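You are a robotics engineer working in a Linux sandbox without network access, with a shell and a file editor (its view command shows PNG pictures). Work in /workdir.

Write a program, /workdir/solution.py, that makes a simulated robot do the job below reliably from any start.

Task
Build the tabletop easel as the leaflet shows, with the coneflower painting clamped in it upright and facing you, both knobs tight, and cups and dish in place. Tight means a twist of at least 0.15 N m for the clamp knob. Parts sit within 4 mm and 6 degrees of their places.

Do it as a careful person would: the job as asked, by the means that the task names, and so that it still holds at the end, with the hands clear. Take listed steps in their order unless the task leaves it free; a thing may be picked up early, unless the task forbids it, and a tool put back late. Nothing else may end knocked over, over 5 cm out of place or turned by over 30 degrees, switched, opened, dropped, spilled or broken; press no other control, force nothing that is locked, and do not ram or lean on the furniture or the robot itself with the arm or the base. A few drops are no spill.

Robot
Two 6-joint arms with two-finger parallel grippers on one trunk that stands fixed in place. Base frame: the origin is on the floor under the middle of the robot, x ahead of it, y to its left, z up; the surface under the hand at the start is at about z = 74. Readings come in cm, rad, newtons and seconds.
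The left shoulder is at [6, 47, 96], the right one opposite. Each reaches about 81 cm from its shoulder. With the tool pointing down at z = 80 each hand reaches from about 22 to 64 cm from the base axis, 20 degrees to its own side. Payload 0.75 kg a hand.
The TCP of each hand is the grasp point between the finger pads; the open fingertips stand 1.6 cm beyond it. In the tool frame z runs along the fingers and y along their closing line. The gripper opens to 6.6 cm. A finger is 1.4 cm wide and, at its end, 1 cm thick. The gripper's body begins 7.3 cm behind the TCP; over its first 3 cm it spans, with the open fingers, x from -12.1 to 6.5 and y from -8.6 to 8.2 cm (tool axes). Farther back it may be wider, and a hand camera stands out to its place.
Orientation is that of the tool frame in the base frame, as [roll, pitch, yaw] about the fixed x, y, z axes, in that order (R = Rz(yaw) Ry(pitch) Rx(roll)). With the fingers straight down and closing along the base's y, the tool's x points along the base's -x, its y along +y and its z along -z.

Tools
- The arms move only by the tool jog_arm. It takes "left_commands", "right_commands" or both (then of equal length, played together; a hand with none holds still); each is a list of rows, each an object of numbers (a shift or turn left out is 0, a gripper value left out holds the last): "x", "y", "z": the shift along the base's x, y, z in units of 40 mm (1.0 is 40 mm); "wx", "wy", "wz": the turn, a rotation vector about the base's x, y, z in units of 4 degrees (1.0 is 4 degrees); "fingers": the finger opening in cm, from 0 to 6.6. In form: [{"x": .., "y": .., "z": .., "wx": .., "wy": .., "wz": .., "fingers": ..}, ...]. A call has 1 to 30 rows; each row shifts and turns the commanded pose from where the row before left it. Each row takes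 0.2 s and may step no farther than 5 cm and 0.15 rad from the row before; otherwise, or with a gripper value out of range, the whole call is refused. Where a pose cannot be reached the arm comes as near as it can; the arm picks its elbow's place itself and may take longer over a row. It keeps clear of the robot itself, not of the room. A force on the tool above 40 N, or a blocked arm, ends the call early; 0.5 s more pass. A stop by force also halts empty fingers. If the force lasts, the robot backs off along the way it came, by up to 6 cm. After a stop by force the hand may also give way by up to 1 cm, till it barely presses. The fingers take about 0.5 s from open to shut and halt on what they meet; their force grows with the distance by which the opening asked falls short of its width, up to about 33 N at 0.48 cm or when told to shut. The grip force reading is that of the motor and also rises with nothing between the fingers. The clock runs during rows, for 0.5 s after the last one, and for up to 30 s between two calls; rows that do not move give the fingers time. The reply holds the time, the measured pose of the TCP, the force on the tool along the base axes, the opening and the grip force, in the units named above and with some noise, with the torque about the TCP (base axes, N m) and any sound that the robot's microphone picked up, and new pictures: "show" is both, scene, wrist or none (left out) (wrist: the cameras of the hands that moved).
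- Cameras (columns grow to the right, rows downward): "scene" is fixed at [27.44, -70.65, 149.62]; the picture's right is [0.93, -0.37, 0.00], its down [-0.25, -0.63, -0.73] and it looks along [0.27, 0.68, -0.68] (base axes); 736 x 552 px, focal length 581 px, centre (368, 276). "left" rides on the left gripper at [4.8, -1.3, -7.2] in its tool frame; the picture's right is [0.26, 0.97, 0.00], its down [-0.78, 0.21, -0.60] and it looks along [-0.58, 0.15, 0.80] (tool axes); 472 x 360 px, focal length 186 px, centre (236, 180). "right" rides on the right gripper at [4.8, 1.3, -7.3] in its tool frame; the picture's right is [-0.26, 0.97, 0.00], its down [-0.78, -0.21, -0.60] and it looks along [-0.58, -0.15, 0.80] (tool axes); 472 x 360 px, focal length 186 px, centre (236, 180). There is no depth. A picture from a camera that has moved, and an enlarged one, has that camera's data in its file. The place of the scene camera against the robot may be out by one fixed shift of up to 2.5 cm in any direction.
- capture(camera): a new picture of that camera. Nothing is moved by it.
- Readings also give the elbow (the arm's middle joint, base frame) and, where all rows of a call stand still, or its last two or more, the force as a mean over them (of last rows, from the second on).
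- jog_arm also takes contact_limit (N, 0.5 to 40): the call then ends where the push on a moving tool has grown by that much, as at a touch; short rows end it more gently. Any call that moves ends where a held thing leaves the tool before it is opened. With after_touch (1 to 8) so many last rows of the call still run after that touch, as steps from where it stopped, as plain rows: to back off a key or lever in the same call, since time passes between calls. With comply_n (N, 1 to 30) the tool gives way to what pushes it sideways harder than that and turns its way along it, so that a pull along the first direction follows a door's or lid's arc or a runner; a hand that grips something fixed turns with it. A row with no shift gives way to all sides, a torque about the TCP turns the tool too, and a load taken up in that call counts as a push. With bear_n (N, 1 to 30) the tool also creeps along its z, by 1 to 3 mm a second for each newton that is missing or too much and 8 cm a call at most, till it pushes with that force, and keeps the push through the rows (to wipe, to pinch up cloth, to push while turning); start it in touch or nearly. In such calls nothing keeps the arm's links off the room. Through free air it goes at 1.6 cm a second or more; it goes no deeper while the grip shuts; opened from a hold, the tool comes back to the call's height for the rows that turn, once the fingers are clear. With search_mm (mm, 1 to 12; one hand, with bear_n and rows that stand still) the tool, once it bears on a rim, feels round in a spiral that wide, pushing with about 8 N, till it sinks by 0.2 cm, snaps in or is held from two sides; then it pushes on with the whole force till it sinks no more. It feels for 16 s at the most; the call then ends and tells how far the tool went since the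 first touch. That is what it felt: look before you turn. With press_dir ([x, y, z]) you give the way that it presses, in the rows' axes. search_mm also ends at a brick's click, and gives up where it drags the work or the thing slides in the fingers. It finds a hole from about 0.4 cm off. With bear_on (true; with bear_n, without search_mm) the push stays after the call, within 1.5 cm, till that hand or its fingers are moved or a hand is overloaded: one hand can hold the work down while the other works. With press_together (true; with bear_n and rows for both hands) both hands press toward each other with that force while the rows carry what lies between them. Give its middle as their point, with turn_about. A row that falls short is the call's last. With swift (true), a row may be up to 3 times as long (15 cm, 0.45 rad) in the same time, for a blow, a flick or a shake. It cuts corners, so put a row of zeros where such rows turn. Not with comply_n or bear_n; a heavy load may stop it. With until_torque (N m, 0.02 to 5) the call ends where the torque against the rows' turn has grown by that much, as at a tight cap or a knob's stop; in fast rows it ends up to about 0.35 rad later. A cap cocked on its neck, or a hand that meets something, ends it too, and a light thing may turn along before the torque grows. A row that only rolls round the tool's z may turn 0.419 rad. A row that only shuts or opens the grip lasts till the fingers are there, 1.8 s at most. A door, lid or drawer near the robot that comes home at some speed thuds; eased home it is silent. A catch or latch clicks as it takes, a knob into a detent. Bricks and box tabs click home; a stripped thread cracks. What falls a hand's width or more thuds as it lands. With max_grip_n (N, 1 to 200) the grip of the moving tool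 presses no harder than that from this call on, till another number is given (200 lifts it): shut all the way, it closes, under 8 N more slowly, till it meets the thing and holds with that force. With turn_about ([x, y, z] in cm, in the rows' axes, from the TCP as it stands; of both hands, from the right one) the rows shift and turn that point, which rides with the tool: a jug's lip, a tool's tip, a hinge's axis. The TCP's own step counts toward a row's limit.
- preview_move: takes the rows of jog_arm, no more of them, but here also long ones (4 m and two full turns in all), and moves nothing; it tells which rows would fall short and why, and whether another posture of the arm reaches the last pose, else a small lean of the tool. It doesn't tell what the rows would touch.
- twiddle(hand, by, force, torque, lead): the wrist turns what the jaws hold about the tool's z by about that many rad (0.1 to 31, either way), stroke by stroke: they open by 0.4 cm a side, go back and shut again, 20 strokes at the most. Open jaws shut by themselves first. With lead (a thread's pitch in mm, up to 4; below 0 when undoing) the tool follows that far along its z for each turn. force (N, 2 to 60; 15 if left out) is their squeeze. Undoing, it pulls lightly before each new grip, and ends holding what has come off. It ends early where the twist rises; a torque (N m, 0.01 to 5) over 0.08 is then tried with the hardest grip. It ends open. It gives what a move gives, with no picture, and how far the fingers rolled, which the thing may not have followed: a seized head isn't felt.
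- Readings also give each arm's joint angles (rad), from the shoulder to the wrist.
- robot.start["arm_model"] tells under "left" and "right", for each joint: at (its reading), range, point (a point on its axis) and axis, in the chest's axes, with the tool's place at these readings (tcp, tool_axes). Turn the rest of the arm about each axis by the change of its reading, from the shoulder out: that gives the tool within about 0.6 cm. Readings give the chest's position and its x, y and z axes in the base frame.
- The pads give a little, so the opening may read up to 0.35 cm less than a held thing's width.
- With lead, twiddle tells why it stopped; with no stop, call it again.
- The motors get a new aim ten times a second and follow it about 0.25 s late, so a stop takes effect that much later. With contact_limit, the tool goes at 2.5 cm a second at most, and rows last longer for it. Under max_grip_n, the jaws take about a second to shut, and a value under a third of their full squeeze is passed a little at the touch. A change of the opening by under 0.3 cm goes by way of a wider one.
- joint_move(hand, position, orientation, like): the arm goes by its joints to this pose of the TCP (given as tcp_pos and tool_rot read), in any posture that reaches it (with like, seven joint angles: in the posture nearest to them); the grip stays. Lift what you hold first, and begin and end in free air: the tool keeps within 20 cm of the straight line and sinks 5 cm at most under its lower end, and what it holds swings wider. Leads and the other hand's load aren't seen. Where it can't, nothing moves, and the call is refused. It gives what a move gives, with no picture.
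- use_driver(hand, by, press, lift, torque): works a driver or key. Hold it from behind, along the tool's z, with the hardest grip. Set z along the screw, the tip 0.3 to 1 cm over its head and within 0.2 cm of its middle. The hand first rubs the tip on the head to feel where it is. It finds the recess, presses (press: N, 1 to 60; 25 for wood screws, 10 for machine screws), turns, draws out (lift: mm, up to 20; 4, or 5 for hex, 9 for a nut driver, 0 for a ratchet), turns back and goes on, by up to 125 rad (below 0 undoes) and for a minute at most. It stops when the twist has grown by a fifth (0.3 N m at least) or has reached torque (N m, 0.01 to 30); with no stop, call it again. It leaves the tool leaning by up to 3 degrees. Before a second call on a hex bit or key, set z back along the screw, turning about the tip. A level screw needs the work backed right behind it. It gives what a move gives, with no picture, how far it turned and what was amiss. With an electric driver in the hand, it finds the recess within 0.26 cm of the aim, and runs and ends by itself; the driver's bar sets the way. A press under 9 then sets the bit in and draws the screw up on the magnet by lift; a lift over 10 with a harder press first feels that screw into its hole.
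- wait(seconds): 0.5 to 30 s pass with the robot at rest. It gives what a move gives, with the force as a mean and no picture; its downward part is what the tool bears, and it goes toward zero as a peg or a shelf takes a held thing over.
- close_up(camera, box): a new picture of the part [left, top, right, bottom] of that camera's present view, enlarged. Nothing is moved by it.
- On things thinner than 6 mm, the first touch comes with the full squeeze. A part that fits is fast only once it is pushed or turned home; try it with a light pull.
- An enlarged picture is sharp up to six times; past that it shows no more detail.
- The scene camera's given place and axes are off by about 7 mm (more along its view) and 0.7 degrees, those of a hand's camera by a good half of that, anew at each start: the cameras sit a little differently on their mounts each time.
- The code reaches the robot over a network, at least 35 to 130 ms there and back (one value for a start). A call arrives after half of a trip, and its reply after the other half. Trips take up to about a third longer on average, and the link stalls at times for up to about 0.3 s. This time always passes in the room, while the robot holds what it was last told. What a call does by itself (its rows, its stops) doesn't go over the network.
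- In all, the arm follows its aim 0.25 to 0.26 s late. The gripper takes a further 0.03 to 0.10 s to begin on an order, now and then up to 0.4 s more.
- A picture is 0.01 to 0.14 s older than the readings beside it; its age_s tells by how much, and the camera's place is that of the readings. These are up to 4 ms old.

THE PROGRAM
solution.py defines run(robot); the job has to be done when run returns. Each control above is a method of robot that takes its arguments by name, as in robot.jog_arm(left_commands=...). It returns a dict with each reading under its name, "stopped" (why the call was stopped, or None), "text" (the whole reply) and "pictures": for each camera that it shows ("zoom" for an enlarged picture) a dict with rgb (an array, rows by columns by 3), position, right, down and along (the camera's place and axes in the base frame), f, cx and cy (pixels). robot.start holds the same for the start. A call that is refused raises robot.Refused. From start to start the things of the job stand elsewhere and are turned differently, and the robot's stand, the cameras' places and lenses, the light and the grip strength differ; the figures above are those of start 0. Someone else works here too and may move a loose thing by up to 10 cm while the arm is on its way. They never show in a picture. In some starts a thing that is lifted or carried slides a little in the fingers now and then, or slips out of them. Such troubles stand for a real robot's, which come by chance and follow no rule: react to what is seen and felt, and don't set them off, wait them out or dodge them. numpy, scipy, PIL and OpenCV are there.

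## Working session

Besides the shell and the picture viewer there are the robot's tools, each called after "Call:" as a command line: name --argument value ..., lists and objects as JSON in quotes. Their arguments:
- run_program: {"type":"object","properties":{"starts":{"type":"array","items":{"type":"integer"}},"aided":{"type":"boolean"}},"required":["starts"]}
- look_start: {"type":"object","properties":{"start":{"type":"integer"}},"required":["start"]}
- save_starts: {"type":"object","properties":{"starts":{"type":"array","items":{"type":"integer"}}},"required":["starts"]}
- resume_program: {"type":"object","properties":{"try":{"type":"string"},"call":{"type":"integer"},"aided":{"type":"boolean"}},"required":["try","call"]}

Start 0 reads:
time_s: 0.0
left_tcp_pos: [31.82, 15.3, 102.31]
left_tool_rot: [3.129, -0.011, 3.138]
left_force: [-0.7, 0.2, 0.1]
left_wrist_torque: [-0.05, 0.0, -0.03]
left_finger_gap: 6.63
left_grip_force: 0.1
left_joint angles: [0.887, 0.182, 0.0, 1.459, 0.0, 1.517, 0.883]
left_elbow: [13.28, 38.03, 124.6]
right_tcp_pos: [32.03, -14.84, 103.85]
right_tool_rot: [-3.129, -0.009, -3.138]
right_force: [0.2, 0.5, 0.1]
right_wrist_torque: [-0.02, 0.05, 0.01]
right_finger_gap: 6.61
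right_grip_force: 0.1
right_joint angles: [0.89, 0.195, 0.0, 1.389, 0.0, 1.573, 0.885]
right_elbow: [13.43, -38.11, 124.39]
chest position: [-0.0, -0.01, 96.01]
chest axes: [[1.0, 0.0, 0.0], [0.0, 1.0, 0.0], [0.0, 0.0, 1.0]]
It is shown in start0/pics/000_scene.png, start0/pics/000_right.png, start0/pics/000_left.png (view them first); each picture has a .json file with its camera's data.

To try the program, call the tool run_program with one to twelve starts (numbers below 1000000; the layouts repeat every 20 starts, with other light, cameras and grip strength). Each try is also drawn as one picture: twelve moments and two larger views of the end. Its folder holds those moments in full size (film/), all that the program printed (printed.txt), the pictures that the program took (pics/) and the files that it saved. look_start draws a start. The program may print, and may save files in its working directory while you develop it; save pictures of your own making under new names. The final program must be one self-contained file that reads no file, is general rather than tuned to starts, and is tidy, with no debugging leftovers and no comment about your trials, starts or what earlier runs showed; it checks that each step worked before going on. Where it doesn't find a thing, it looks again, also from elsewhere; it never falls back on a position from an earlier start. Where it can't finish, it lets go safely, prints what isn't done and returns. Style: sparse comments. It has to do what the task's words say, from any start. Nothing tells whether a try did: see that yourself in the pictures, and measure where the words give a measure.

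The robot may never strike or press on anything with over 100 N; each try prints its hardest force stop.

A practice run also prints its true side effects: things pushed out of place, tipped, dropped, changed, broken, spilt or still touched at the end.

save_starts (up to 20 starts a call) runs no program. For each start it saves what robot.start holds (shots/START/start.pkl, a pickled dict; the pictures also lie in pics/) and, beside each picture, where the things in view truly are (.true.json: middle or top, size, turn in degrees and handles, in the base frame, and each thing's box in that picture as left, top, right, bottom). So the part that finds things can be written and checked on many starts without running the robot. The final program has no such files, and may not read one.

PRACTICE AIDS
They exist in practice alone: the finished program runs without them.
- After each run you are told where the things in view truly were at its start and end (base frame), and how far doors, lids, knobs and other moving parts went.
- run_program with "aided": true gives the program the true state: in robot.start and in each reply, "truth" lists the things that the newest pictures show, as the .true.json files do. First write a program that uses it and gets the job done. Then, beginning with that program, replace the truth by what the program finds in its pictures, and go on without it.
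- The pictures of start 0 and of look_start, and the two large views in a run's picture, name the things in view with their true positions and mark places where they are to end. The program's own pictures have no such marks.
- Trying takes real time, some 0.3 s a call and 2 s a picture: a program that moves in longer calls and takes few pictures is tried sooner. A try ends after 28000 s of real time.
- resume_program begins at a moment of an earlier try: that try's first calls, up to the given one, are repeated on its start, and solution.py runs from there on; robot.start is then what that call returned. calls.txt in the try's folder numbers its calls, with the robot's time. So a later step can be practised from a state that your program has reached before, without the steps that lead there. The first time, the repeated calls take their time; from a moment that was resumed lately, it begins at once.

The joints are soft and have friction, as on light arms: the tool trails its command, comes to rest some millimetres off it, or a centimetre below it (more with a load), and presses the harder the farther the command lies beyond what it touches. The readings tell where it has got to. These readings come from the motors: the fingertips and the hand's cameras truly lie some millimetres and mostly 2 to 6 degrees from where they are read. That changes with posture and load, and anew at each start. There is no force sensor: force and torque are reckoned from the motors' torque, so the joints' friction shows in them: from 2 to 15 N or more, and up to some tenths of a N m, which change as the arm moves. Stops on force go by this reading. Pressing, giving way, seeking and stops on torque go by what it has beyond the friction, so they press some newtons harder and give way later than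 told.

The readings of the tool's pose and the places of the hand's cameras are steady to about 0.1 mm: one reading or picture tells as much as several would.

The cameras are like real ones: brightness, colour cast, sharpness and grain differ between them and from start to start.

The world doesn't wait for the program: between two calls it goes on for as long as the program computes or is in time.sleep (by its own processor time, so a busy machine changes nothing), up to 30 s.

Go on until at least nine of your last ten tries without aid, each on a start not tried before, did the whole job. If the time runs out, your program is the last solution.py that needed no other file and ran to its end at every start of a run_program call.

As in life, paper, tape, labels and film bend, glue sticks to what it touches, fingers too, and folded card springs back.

```bash
cd /workdir; ls -laR . | head -50; cat start0/pics/*.json; nproc; free -g; python3 --version
```

```text
.:
total 16
drwxr-xr-x  4 agent agent 4096 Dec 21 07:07 .
drwxr-xr-x 22 root  root  4096 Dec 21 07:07 ..
drwxr-xr-x  2 agent agent 4096 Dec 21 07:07 pics
drwxr-xr-x  3 agent agent 4096 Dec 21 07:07 start0

./pics:
total 8
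drwxr-xr-x 2 agent agent 4096 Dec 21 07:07 .
drwxr-xr-x 4 agent agent 4096 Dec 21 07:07 ..

./start0:
total 12
drwxr-xr-x 3 agent agent 4096 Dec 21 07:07 .
drwxr-xr-x 4 agent agent 4096 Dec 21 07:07 ..
drwxr-xr-x 2 agent agent 4096 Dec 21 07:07 pics

./start0/pics:
total 1004
drwxr-xr-x 2 agent agent   4096 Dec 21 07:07 .
drwxr-xr-x 3 agent agent   4096 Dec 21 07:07 ..
-rw-r--r-- 1 agent agent    196 Jan  1  1970 000_left.json
-rw-r--r-- 1 agent agent 234047 Jan  1  1970 000_left.png
-rw-r--r-- 1 agent agent    196 Jan  1  1970 000_right.json
-rw-r--r-- 1 agent agent 243128 Jan  1  1970 000_right.png
-rw-r--r-- 1 agent agent    195 Jan  1  1970 000_scene.json
-rw-r--r-- 1 agent agent 523902 Jan  1  1970 000_scene.png
{"position": [27.11, 13.97, 109.64], "right": [-0.2523, 0.9675, 0.0159], "down": [0.7836, 0.1946, 0.5901], "along": [0.5679, 0.1613, -0.8072], "f": 186.5, "cx": 236.0, "cy": 180.0, "age_s": 0.041}{"position": [27.23, -13.42, 111.25], "right": [0.2524, 0.9675, -0.0132], "down": [0.7832, -0.1963, 0.59], "along": [0.5682, -0.1594, -0.8073], "f": 186.5, "cx": 236.0, "cy": 180.0, "age_s": 0.05}{"position": [27.44, -70.65, 149.62], "right": [0.9288, -0.3707, 0.0], "down": [-0.2515, -0.63, -0.7348], "along": [0.2724, 0.6824, -0.6783], "f": 581.1, "cx": 368.0, "cy": 276.0, "age_s": 0.091}2
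               total        used        free      shared  buff/cache   available
Mem:               3           0           3           0           0           3
Swap:              0           0           0
Python 3.13.15
```

View /workdir/start0/pics/000_scene.png

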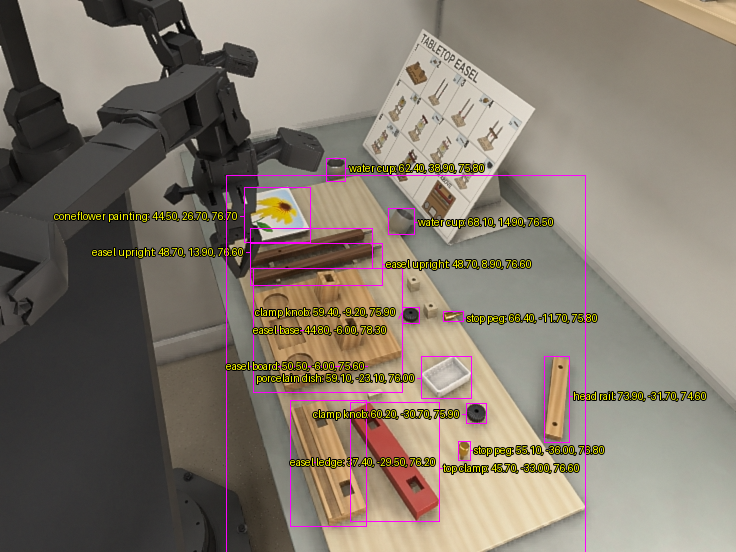

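View /workdir/start0/pics/000_right.png

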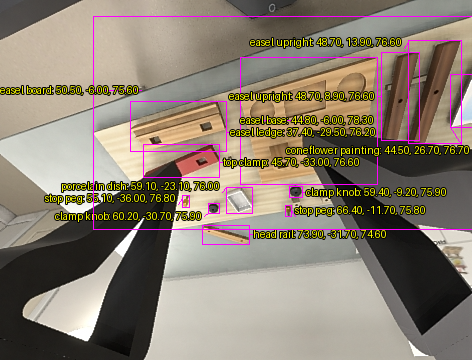

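View /workdir/start0/pics/000_left.png

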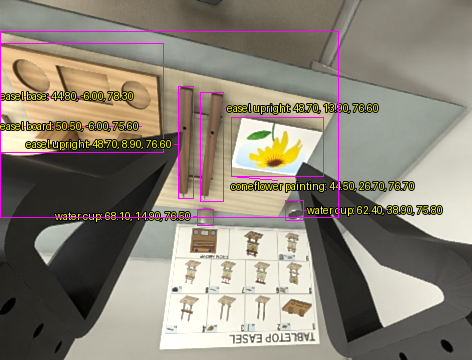

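```bash
cd /workdir; cat > solution.py <<'E'
import pickle
def run(robot):
    print({k:v for k,v in robot.start.items() if k!='pictures'})
    print(dir(robot))
    r=robot.close_up(camera='scene', box=[350,20,560,250]); print(r['text'])
    for b in ([395,25,485,115],[450,50,540,140],[370,80,460,170],[425,100,515,190],[355,120,445,210],[410,150,500,240]):
        robot.close_up(camera='scene', box=b)
    robot.close_up(camera='left', box=[150,215,330,350])
    for b in ([230,200,430,400],[280,380,480,550],[380,260,500,380],[400,330,600,480]):
        robot.close_up(camera='scene', box=b)
E
```

```text
(no output)
```

Call:
run_program --starts '[0]' --aided true

```text
start 0: the program ran to its end; ended at 1 s after 12 calls; force stops 0; side effects: none; picture: runs/001_start0/film.png
truly, at the start (base frame, cm): easel base middle [44.8, -6.0, 78.3], turned -90.0 degrees; easel upright middle [48.7, 13.9, 76.6], turned -90.0 degrees; stop peg middle [55.1, -36.0, 76.8], turned 53.0 degrees; water cup middle [62.4, 38.9, 75.8], turned 91.0 degrees; easel upright middle [48.7, 8.9, 76.6], turned -90.0 degrees; stop peg middle [66.4, -11.7, 75.8], turned -93.0 degrees; water cup middle [68.1, 14.9, 76.5], turned 41.0 degrees; easel ledge middle [37.4, -29.5, 76.2], turned -90.0 degrees; coneflower painting middle [44.5, 26.7, 76.7], turned -90.0 degrees; top clamp middle [45.7, -33.0, 76.6], turned -81.0 degrees; head rail middle [73.9, -31.7, 74.6], turned 51.0 degrees; porcelain dish middle [59.1, -23.1, 76.0], turned 12.0 degrees; clamp knob middle [59.4, -9.2, 75.9], turned -13.0 degrees; clamp knob middle [60.2, -30.7, 75.9], turned 39.0 degrees; easel board middle [50.5, -6.0, 75.6], turned -90.0 degrees
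truly, at the end (base frame, cm): easel base middle [44.8, -6.0, 78.3], turned -90.0 degrees; easel upright middle [48.7, 13.9, 76.6], turned -90.0 degrees; stop peg middle [55.1, -36.0, 76.8], turned 53.0 degrees; water cup middle [62.4, 38.9, 75.8], turned 91.0 degrees; easel upright middle [48.7, 8.9, 76.6], turned -90.0 degrees; stop peg middle [66.4, -11.7, 75.8], turned -93.0 degrees; water cup middle [68.1, 14.9, 76.5], turned 41.0 degrees; easel ledge middle [37.4, -29.5, 76.2], turned -90.0 degrees; coneflower painting middle [44.5, 26.7, 76.7], turned -90.0 degrees; top clamp middle [45.7, -33.0, 76.6], turned -81.0 degrees; head rail middle [73.9, -31.7, 74.6], turned 51.0 degrees; porcelain dish middle [59.1, -23.1, 76.0], turned 12.0 degrees; clamp knob middle [59.4, -9.2, 75.9], turned -13.0 degrees; clamp knob middle [60.2, -30.7, 75.9], turned 39.0 degrees; easel board middle [50.5, -6.0, 75.6], turned -90.0 degrees
-23.1, 76.0], 'size': [6.6, 4.4, 1.8], 'yaw': 12.0, 'tilt': 0, 'foot_top_z': [75.1, 76.9]}, {'name': 'clamp knob', 'centre': [59.4, -9.2, 75.9], 'size': [2.7, 2.7, 1.6], 'yaw': -13.0, 'tilt': 0, 'foot_top_z': [75.1, 76.7]}, {'name': 'clamp knob', 'centre': [60.2, -30.7, 75.9], 'size': [2.7, 2.7, 1.6], 'yaw': 39.0, 'tilt': 0, 'foot_top_z': [75.1, 76.7]}, {'name': 'easel board', 'centre': [50.5, -6.0, 75.6], 'size': [84.0, 33.0, 3.3], 'yaw': -90.0, 'tilt': 0, 'foot_top_z': [74.0, 77.3]}], 'arm_model': {'left': {'at': [0.88698, 0.18204, 0.0, 1.45979, 0.00035, 1.51617, 0.88296], 'range': [[-3.05433, 3.05433], [-1.81514, 1.22173], [0.0, 0.0], [0.03491, 3.10669], [-3.05433, 3.05433], [-1.8326, 2.19911], [-3.05433, 3.05433]], 'point': [[6.0, 47.0, -4.81], [6.0, 47.0, 0.0], [6.0, 47.0, 0.0], [13.13, 38.25, 28.43], [25.73, 22.79, 27.0], [32.04, 15.05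, 26.29], [31.92, 15.18, 15.82]], 'axis': [[0.0, 0.0, -1.0], [0.7752, 0.6318, 0.0], [0.0, 0.0, 0.0], [0.7752, 0.6318, 0.0], [-0.6302, 0.7732, 0.0711], [0.7751, 0.6318, -0.0004], [0.0107, -0.0125, 0.9999]], 'slides': [False, False, False, False, False, False, False], 'tcp': [31.83, 15.3, 6.32], 'tool_axes': [[-0.9999, 0.0032, 0.0099], [0.0033, 0.9999, 0.0125], [-0.0099, 0.0125, -0.9999]]}, 'right': {'at': [0.89047, 0.19618, 0.0, 1.38893, 0.0007, 1.57202, 0.88575], 'range': [[-3.05433, 3.05433], [-1.81514, 1.22173], [0.0, 0.0], [0.03491, 3.10669], [-3.05433, 3.05433], [-1.8326, 2.19911], [-3.05433, 3.05433]], 'point': [[6.0, -47.0, -4.8], [6.0, -47.0, 0.0], [6.0, -47.0, 0.0], [13.35, -37.91, 28.26], [25.93, -22.37, 27.98], [32.22, -14.59, 27.84], [32.11, -14.72, 17.36]], 'axis': [[0.0, 0.0, 1.0], [-0.7774, 0.629, 0.0], [0.0, 0.0, 0.0], [-0.7774, 0.629, 0.0], [0.6289, 0.7773, -0.0143], [-0.7774, 0.629, 0.0007], [-0.0103, -0.0116, -0.9999]], 'slides': [False, False, False, False, False, False, False], 'tcp': [32.02, -14.83, 7.86], 'tool_axes': [[-0.9999, -0.004, 0.0095], [-0.0041, 0.9999, -0.0116], [-0.0095, -0.0116, -0.9999]]}}}
['Refused', '__class__', '__delattr__', '__dict__', '__dir__', '__doc__', '__eq__', '__firstlineno__', '__format__', '__ge__', '__getattr__', '__getattribute__', '__getstate__', '__gt__', '__hash__', '__init__', '__init_subclass__', '__le__', '__lt__', '__module__', '__ne__', '__new__', '__reduce__', '__reduce_ex__', '__repr__', '__setattr__', '__sizeof__', '__static_attributes__', '__str__', '__subclasshook__', '__weakref__', '_answer', '_n', 'start']
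2.40 times; it has an f, cx and cy of its own
```

Call:
save_starts --starts '[0,1,2,3,4,5,6,7,8,9,10,11,12,13,14,15,16,17,18,19]'

```text
shots/0: start.pkl, pics/000_scene.true.json, pics/000_right.true.json, pics/000_left.true.json
shots/1: start.pkl, pics/000_scene.true.json, pics/000_right.true.json, pics/000_left.true.json
shots/2: start.pkl, pics/000_scene.true.json, pics/000_right.true.json, pics/000_left.true.json
shots/3: start.pkl, pics/000_scene.true.json, pics/000_right.true.json, pics/000_left.true.json
shots/4: start.pkl, pics/000_scene.true.json, pics/000_right.true.json, pics/000_left.true.json
shots/5: start.pkl, pics/000_scene.true.json, pics/000_right.true.json, pics/000_left.true.json
shots/6: start.pkl, pics/000_scene.true.json, pics/000_right.true.json, pics/000_left.true.json
shots/7: start.pkl, pics/000_scene.true.json, pics/000_right.true.json, pics/000_left.true.json
shots/8: start.pkl, pics/000_scene.true.json, pics/000_right.true.json, pics/000_left.true.json
shots/9: start.pkl, pics/000_scene.true.json, pics/000_right.true.json, pics/000_left.true.json
shots/10: start.pkl, pics/000_scene.true.json, pics/000_right.true.json, pics/000_left.true.json
shots/11: start.pkl, pics/000_scene.true.json, pics/000_right.true.json, pics/000_left.true.json
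shots/12: start.pkl, pics/000_scene.true.json, pics/000_right.true.json, pics/000_left.true.json
shots/13: start.pkl, pics/000_scene.true.json, pics/000_right.true.json, pics/000_left.true.json
shots/14: start.pkl, pics/000_scene.true.json, pics/000_right.true.json, pics/000_left.true.json
shots/15: start.pkl, pics/000_scene.true.json, pics/000_right.true.json, pics/000_left.true.json
shots/16: start.pkl, pics/000_scene.true.json, pics/000_right.true.json, pics/000_left.true.json
shots/17: start.pkl, pics/000_scene.true.json, pics/000_right.true.json, pics/000_left.true.json
shots/18: start.pkl, pics/000_scene.true.json, pics/000_right.true.json, pics/000_left.true.json
shots/19: start.pkl, pics/000_scene.true.json, pics/000_right.true.json, pics/000_left.true.json
```

```bash
cd /workdir; ls -R runs/001_start0; cat runs/001_start0/calls.txt; head -c 6000 runs/001_start0/printed.txt; echo; cat shots/0/pics/000_scene.true.json; pip list 2>/dev/null; which gcc g++ cc
```

```text
runs/001_start0:
calls.txt
film
film.png
pics
printed.txt
solution.py

runs/001_start0/film:
00_0s.png
01_0s.png
02_0s.png
03_0s.png
04_0s.png
05_0s.png
06_1s.png
07_1s.png
08_1s.png
09_1s.png
10_1s.png
11_1s.png

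runs/001_start0/pics:
000_left.json
000_left.png
000_right.json
000_right.png
000_scene.json
000_scene.png
001_zoom.json
001_zoom.png
002_zoom.json
002_zoom.png
003_zoom.json
003_zoom.png
004_zoom.json
004_zoom.png
005_zoom.json
005_zoom.png
006_zoom.json
006_zoom.png
007_zoom.json
007_zoom.png
008_zoom.json
008_zoom.png
009_zoom.json
009_zoom.png
010_zoom.json
010_zoom.png
011_zoom.json
011_zoom.png
012_zoom.json
012_zoom.png
1 0.1 s close_up
2 0.2 s close_up
3 0.3 s close_up
4 0.3 s close_up
5 0.4 s close_up
6 0.5 s close_up
7 0.6 s close_up
8 0.6 s close_up
9 0.7 s close_up
10 0.8 s close_up
11 0.8 s close_up
12 0.9 s close_up
{'stopped': None, 'text': 'time_s: 0.0\nleft_tcp_pos: [31.82, 15.3, 102.31]\nleft_tool_rot: [3.129, -0.011, 3.138]\nleft_force: [-0.7, 0.2, 0.1]\nleft_wrist_torque: [-0.05, 0.0, -0.03]\nleft_finger_gap: 6.63\nleft_grip_force: 0.1\nleft_joint angles: [0.887, 0.182, 0.0, 1.459, 0.0, 1.517, 0.883]\nleft_elbow: [13.28, 38.03, 124.6]\nright_tcp_pos: [32.03, -14.84, 103.85]\nright_tool_rot: [-3.129, -0.009, -3.138]\nright_force: [0.2, 0.5, 0.1]\nright_wrist_torque: [-0.02, 0.05, 0.01]\nright_finger_gap: 6.61\nright_grip_force: 0.1\nright_joint angles: [0.89, 0.195, 0.0, 1.389, 0.0, 1.573, 0.885]\nright_elbow: [13.43, -38.11, 124.39]\nchest position: [-0.0, -0.01, 96.01]\nchest axes: [[1.0, 0.0, 0.0], [0.0, 1.0, 0.0], [0.0, 0.0, 1.0]]', 'time_s': 0.0, 'left_tcp_pos': [31.82, 15.3, 102.31], 'left_tool_rot': [3.129, -0.011, 3.138], 'left_force': [-0.7, 0.2, 0.1], 'left_wrist_torque': [-0.05, 0.0, -0.03], 'left_finger_gap': 6.63, 'left_grip_force': 0.1, 'left_joint angles': [0.887, 0.182, 0.0, 1.459, 0.0, 1.517, 0.883], 'left_elbow': [13.28, 38.03, 124.6], 'right_tcp_pos': [32.03, -14.84, 103.85], 'right_tool_rot': [-3.129, -0.009, -3.138], 'right_force':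 [0.2, 0.5, 0.1], 'right_wrist_torque': [-0.02, 0.05, 0.01], 'right_finger_gap': 6.61, 'right_grip_force': 0.1, 'right_joint angles': [0.89, 0.195, 0.0, 1.389, 0.0, 1.573, 0.885], 'right_elbow': [13.43, -38.11, 124.39], 'chest position': [-0.0, -0.01, 96.01], 'chest axes': [[1.0, 0.0, 0.0], [0.0, 1.0, 0.0], [0.0, 0.0, 1.0]], 'truth': [{'name': 'easel base', 'centre': [44.8, -6.0, 78.3], 'size': [21.0, 19.3, 6.3], 'yaw': -90.0, 'tilt': 0, 'foot_top_z': [75.1, 81.4]}, {'name': 'easel upright', 'centre': [48.7, 13.9, 76.6], 'size': [2.0, 1.4, 25.4], 'yaw': -90.0, 'tilt': 90, 'foot_top_z': [75.9, 77.3]}, {'name': 'stop peg', 'centre': [55.1, -36.0, 76.8], 'size': [1.4, 1.4, 3.5], 'yaw': 53.0, 'tilt': 0, 'foot_top_z': [75.1, 78.6]}, {'name': 'water cup', 'centre': [62.4, 38.9, 75.8], 'size': [4.2, 4.2, 3.6], 'yaw': 91.0, 'tilt': 0, 'foot_top_z': [74.0, 77.6]}, {'name': 'easel upright', 'centre': [48.7, 8.9, 76.6], 'size': [2.0, 1.4, 25.4], 'yaw': -90.0, 'tilt': 90, 'foot_top_z': [75.9, 77.3]}, {'name': 'stop peg', 'centre': [66.4, -11.7, 75.8], 'size': [1.4, 1.4, 3.5], 'yaw': -93.0, 'tilt': 90, 'foot_top_z': [74.8, 76.8]}, {'name': 'water cup', 'centre': [68.1, 14.9, 76.5], 'size': [4.2, 4.2, 3.6], 'yaw': 41.0, 'tilt': 30, 'foot_top_z': [73.5, 79.6]}, {'name': 'easel ledge', 'centre': [37.4, -29.5, 76.2], 'size': [17.6, 5.1, 2.3], 'yaw': -90.0, 'tilt': 0, 'foot_top_z': [75.1, 77.4]}, {'name': 'coneflower painting', 'centre': [44.5, 26.7, 76.7], 'size': [16.0, 11.0, 0.4], 'yaw': -90.0, 'tilt': 0, 'foot_top_z': [76.5, 76.9]}, {'name': 'top clamp', 'centre': [45.7, -33.0, 76.6], 'size': [17.6, 3.4, 2.3], 'yaw': -81.0, 'tilt': 2, 'foot_top_z': [75.1, 78.1]}, {'name': 'head rail', 'centre': [73.9, -31.7, 74.6], 'size': [15.0, 2.4, 1.2], 'yaw': 51.0, 'tilt': 0, 'foot_top_z': [74.0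, 75.2]}, {'name': 'porcelain dish', 'centre': [59.1, -23.1, 76.0], 'size': [6.6, 4.4, 1.8], 'yaw': 12.0, 'tilt': 0, 'foot_top_z': [75.1, 76.9]}, {'name': 'clamp knob', 'centre': [59.4, -9.2, 75.9], 'size': [2.7, 2.7, 1.6], 'yaw': -13.0, 'tilt': 0, 'foot_top_z': [75.1, 76.7]}, {'name': 'clamp knob', 'centre': [60.2, -30.7, 75.9], 'size': [2.7, 2.7, 1.6], 'yaw': 39.0, 'tilt': 0, 'foot_top_z': [75.1, 76.7]}, {'name': 'easel board', 'centre': [50.5, -6.0, 75.6], 'size': [84.0, 33.0, 3.3], 'yaw': -90.0, 'tilt': 0, 'foot_top_z': [74.0, 77.3]}], 'arm_model': {'left': {'at': [0.88698, 0.18204, 0.0, 1.45979, 0.00035, 1.51617, 0.88296], 'range': [[-3.05433, 3.05433], [-1.81514, 1.22173], [0.0, 0.0], [0.03491, 3.10669], [-3.05433, 3.05433], [-1.8326, 2.19911], [-3.05433, 3.05433]], 'point': [[6.0, 47.0, -4.81], [6.0, 47.0, 0.0], [6.0, 47.0, 0.0], [13.13, 38.25, 28.43], [25.73, 22.79, 27.0], [32.04, 15.05, 26.29], [31.92, 15.18, 15.82]], 'axis': [[0.0, 0.0, -1.0], [0.7752, 0.6318, 0.0], [0.0, 0.0, 0.0], [0.7752, 0.6318, 0.0], [-0.6302, 0.7732, 0.0711], [0.7751, 0.6318, -0.0004], [0.0107, -0.0125, 0.9999]], 'slides': [False, False, False, False, False, False, False], 'tcp': [31.83, 15.3, 6.32], 'tool_axes': [[-0.9999, 0.0032, 0.0099], [0.0033, 0.9999, 0.0125], [-0.0099, 0.0125, -0.9999]]}, 'right': {'at': [0.89047, 0.19618, 0.0, 1.38893, 0.0007, 1.57202, 0.88575], 'range': [[-3.05433, 3.05433], [-1.81514, 1.22173], [0.0, 0.0], [0.03491, 3.10669], [-3.05433, 3.05433], [-1.8326, 2.19911], [-3.05433, 3.05433]], 'point': [[6.0, -47.0, -4.8], [6.0, -47.0, 0.0], [6.0, -47.0, 0.0], [13.35, -37.91, 28.26], [25.93, -22.37, 27.98], [32.22, -14.59, 27.84], [32.11, -14.72, 17.36]], 'axis': [[0.0, 0.0, 1.0], [-0.7774, 0.629, 0.0], [0.0, 0.0, 0.0], [-0.7774, 0.629, 0.0], [0.6289, 0.7773, -0.0143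], [-0.7774, 0.629, 0.0007], [-0.0103, -0.0116, -0.9999]], 'slides': [False, False, False, False, False, False, False], 'tcp': [32.02, -14.83, 7.86], 'tool_axes': [[-0.9999, -0.004, 0.0095], [-0.0041, 0.9999, -0.0116], [-0.0095, -0.0116, -0.9999]]}}}
['Refused', '__class__', '__delattr__', '__dict__', '__dir__', '__doc__', '__eq__', '__firstlineno__', '__format__', '__ge__', '__getattr__', '__getattribute__', '__getstate__', '__gt__', '__hash__', '__init__', '__init_subclass__', '__le__', '__lt__', '__module__', '__ne__', '__new__', '__reduce__', '__reduce_ex__', '__repr__', '__setattr__', '__sizeof__', '__static_attributes__', '__str__', '__subclasshook__', '__weakref__', '_answer', '_n', 'start']
2.40 times; it has an f, cx and cy of its own

{"time_s": 0.0, "things": [{"name": "easel base", "centre": [44.8, -6.0, 78.3], "size": [21.0, 19.3, 6.3], "yaw": -90.0, "tilt": 0, "foot_top_z": [75.1, 81.4], "box": [253, 268, 402, 392]}, {"name": "easel upright", "centre": [48.7, 13.9, 76.6], "size": [2.0, 1.4, 25.4], "yaw": -90.0, "tilt": 90, "foot_top_z": [75.9, 77.3], "box": [250, 228, 372, 268]}, {"name": "stop peg", "centre": [55.1, -36.0, 76.8], "size": [1.4, 1.4, 3.5], "yaw": 53.0, "tilt": 0, "foot_top_z": [75.1, 78.6], "box": [458, 441, 470, 460]}, {"name": "water cup", "centre": [62.4, 38.9, 75.8], "size": [4.2, 4.2, 3.6], "yaw": 91.0, "tilt": 0, "foot_top_z": [74.0, 77.6], "box": [326, 158, 345, 181]}, {"name": "easel upright", "centre": [48.7, 8.9, 76.6], "size": [2.0, 1.4, 25.4], "yaw": -90.0, "tilt": 90, "foot_top_z": [75.9, 77.3], "box": [250, 243, 382, 285]}, {"name": "stop peg", "centre": [66.4, -11.7, 75.8], "size": [1.4, 1.4, 3.5], "yaw": -93.0, "tilt": 90, "foot_top_z": [74.8, 76.8], "box": [443, 311, 463, 321]}, {"name": "water cup", "centre": [68.1, 14.9, 76.5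], "size": [4.2, 4.2, 3.6], "yaw": 41.0, "tilt": 30, "foot_top_z": [73.5, 79.6], "box": [388, 208, 414, 234]}, {"name": "easel ledge", "centre": [37.4, -29.5, 76.2], "size": [17.6, 5.1, 2.3], "yaw": -90.0, "tilt": 0, "foot_top_z": [75.1, 77.4], "box": [290, 400, 366, 526]}, {"name": "coneflower painting", "centre": [44.5, 26.7, 76.7], "size": [16.0, 11.0, 0.4], "yaw": -90.0, "tilt": 0, "foot_top_z": [76.5, 76.9], "box": [244, 187, 310, 242]}, {"name": "top clamp", "centre": [45.7, -33.0, 76.6], "size": [17.6, 3.4, 2.3], "yaw": -81.0, "tilt": 2, "foot_top_z": [75.1, 78.1], "box": [350, 402, 439, 521]}, {"name": "head rail", "centre": [73.9, -31.7, 74.6], "size": [15.0, 2.4, 1.2], "yaw": 51.0, "tilt": 0, "foot_top_z": [74.0, 75.2], "box": [544, 356, 569, 442]}, {"name": "porcelain dish", "centre": [59.1, -23.1, 76.0], "size": [6.6, 4.4, 1.8], "yaw": 12.0, "tilt": 0, "foot_top_z": [75.1, 76.9], "box": [421, 356, 471, 398]}, {"name": "clamp knob", "centre": [59.4, -9.2, 75.9], "size": [2.7, 2.7, 1.6], "yaw": -13.0, "tilt": 0, "foot_top_z": [75.1, 76.7], "box": [402, 307, 419, 323]}, {"name": "clamp knob", "centre": [60.2, -30.7, 75.9], "size": [2.7, 2.7, 1.6], "yaw": 39.0, "tilt": 0, "foot_top_z": [75.1, 76.7], "box": [466, 403, 486, 423]}, {"name": "easel board", "centre": [50.5, -6.0, 75.6], "size": [84.0, 33.0, 3.3], "yaw": -90.0, "tilt": 0, "foot_top_z": [74.0, 77.3], "box": [226, 175, 585, 552]}]}which: no gcc in (/usr/local/sbin:/usr/local/bin:/usr/sbin:/usr/bin:/sbin:/bin)
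which: no g++ in (/usr/local/sbin:/usr/local/bin:/usr/sbin:/usr/bin:/sbin:/bin)
which: no cc in (/usr/local/sbin:/usr/local/bin:/usr/sbin:/usr/bin:/sbin:/bin)
```

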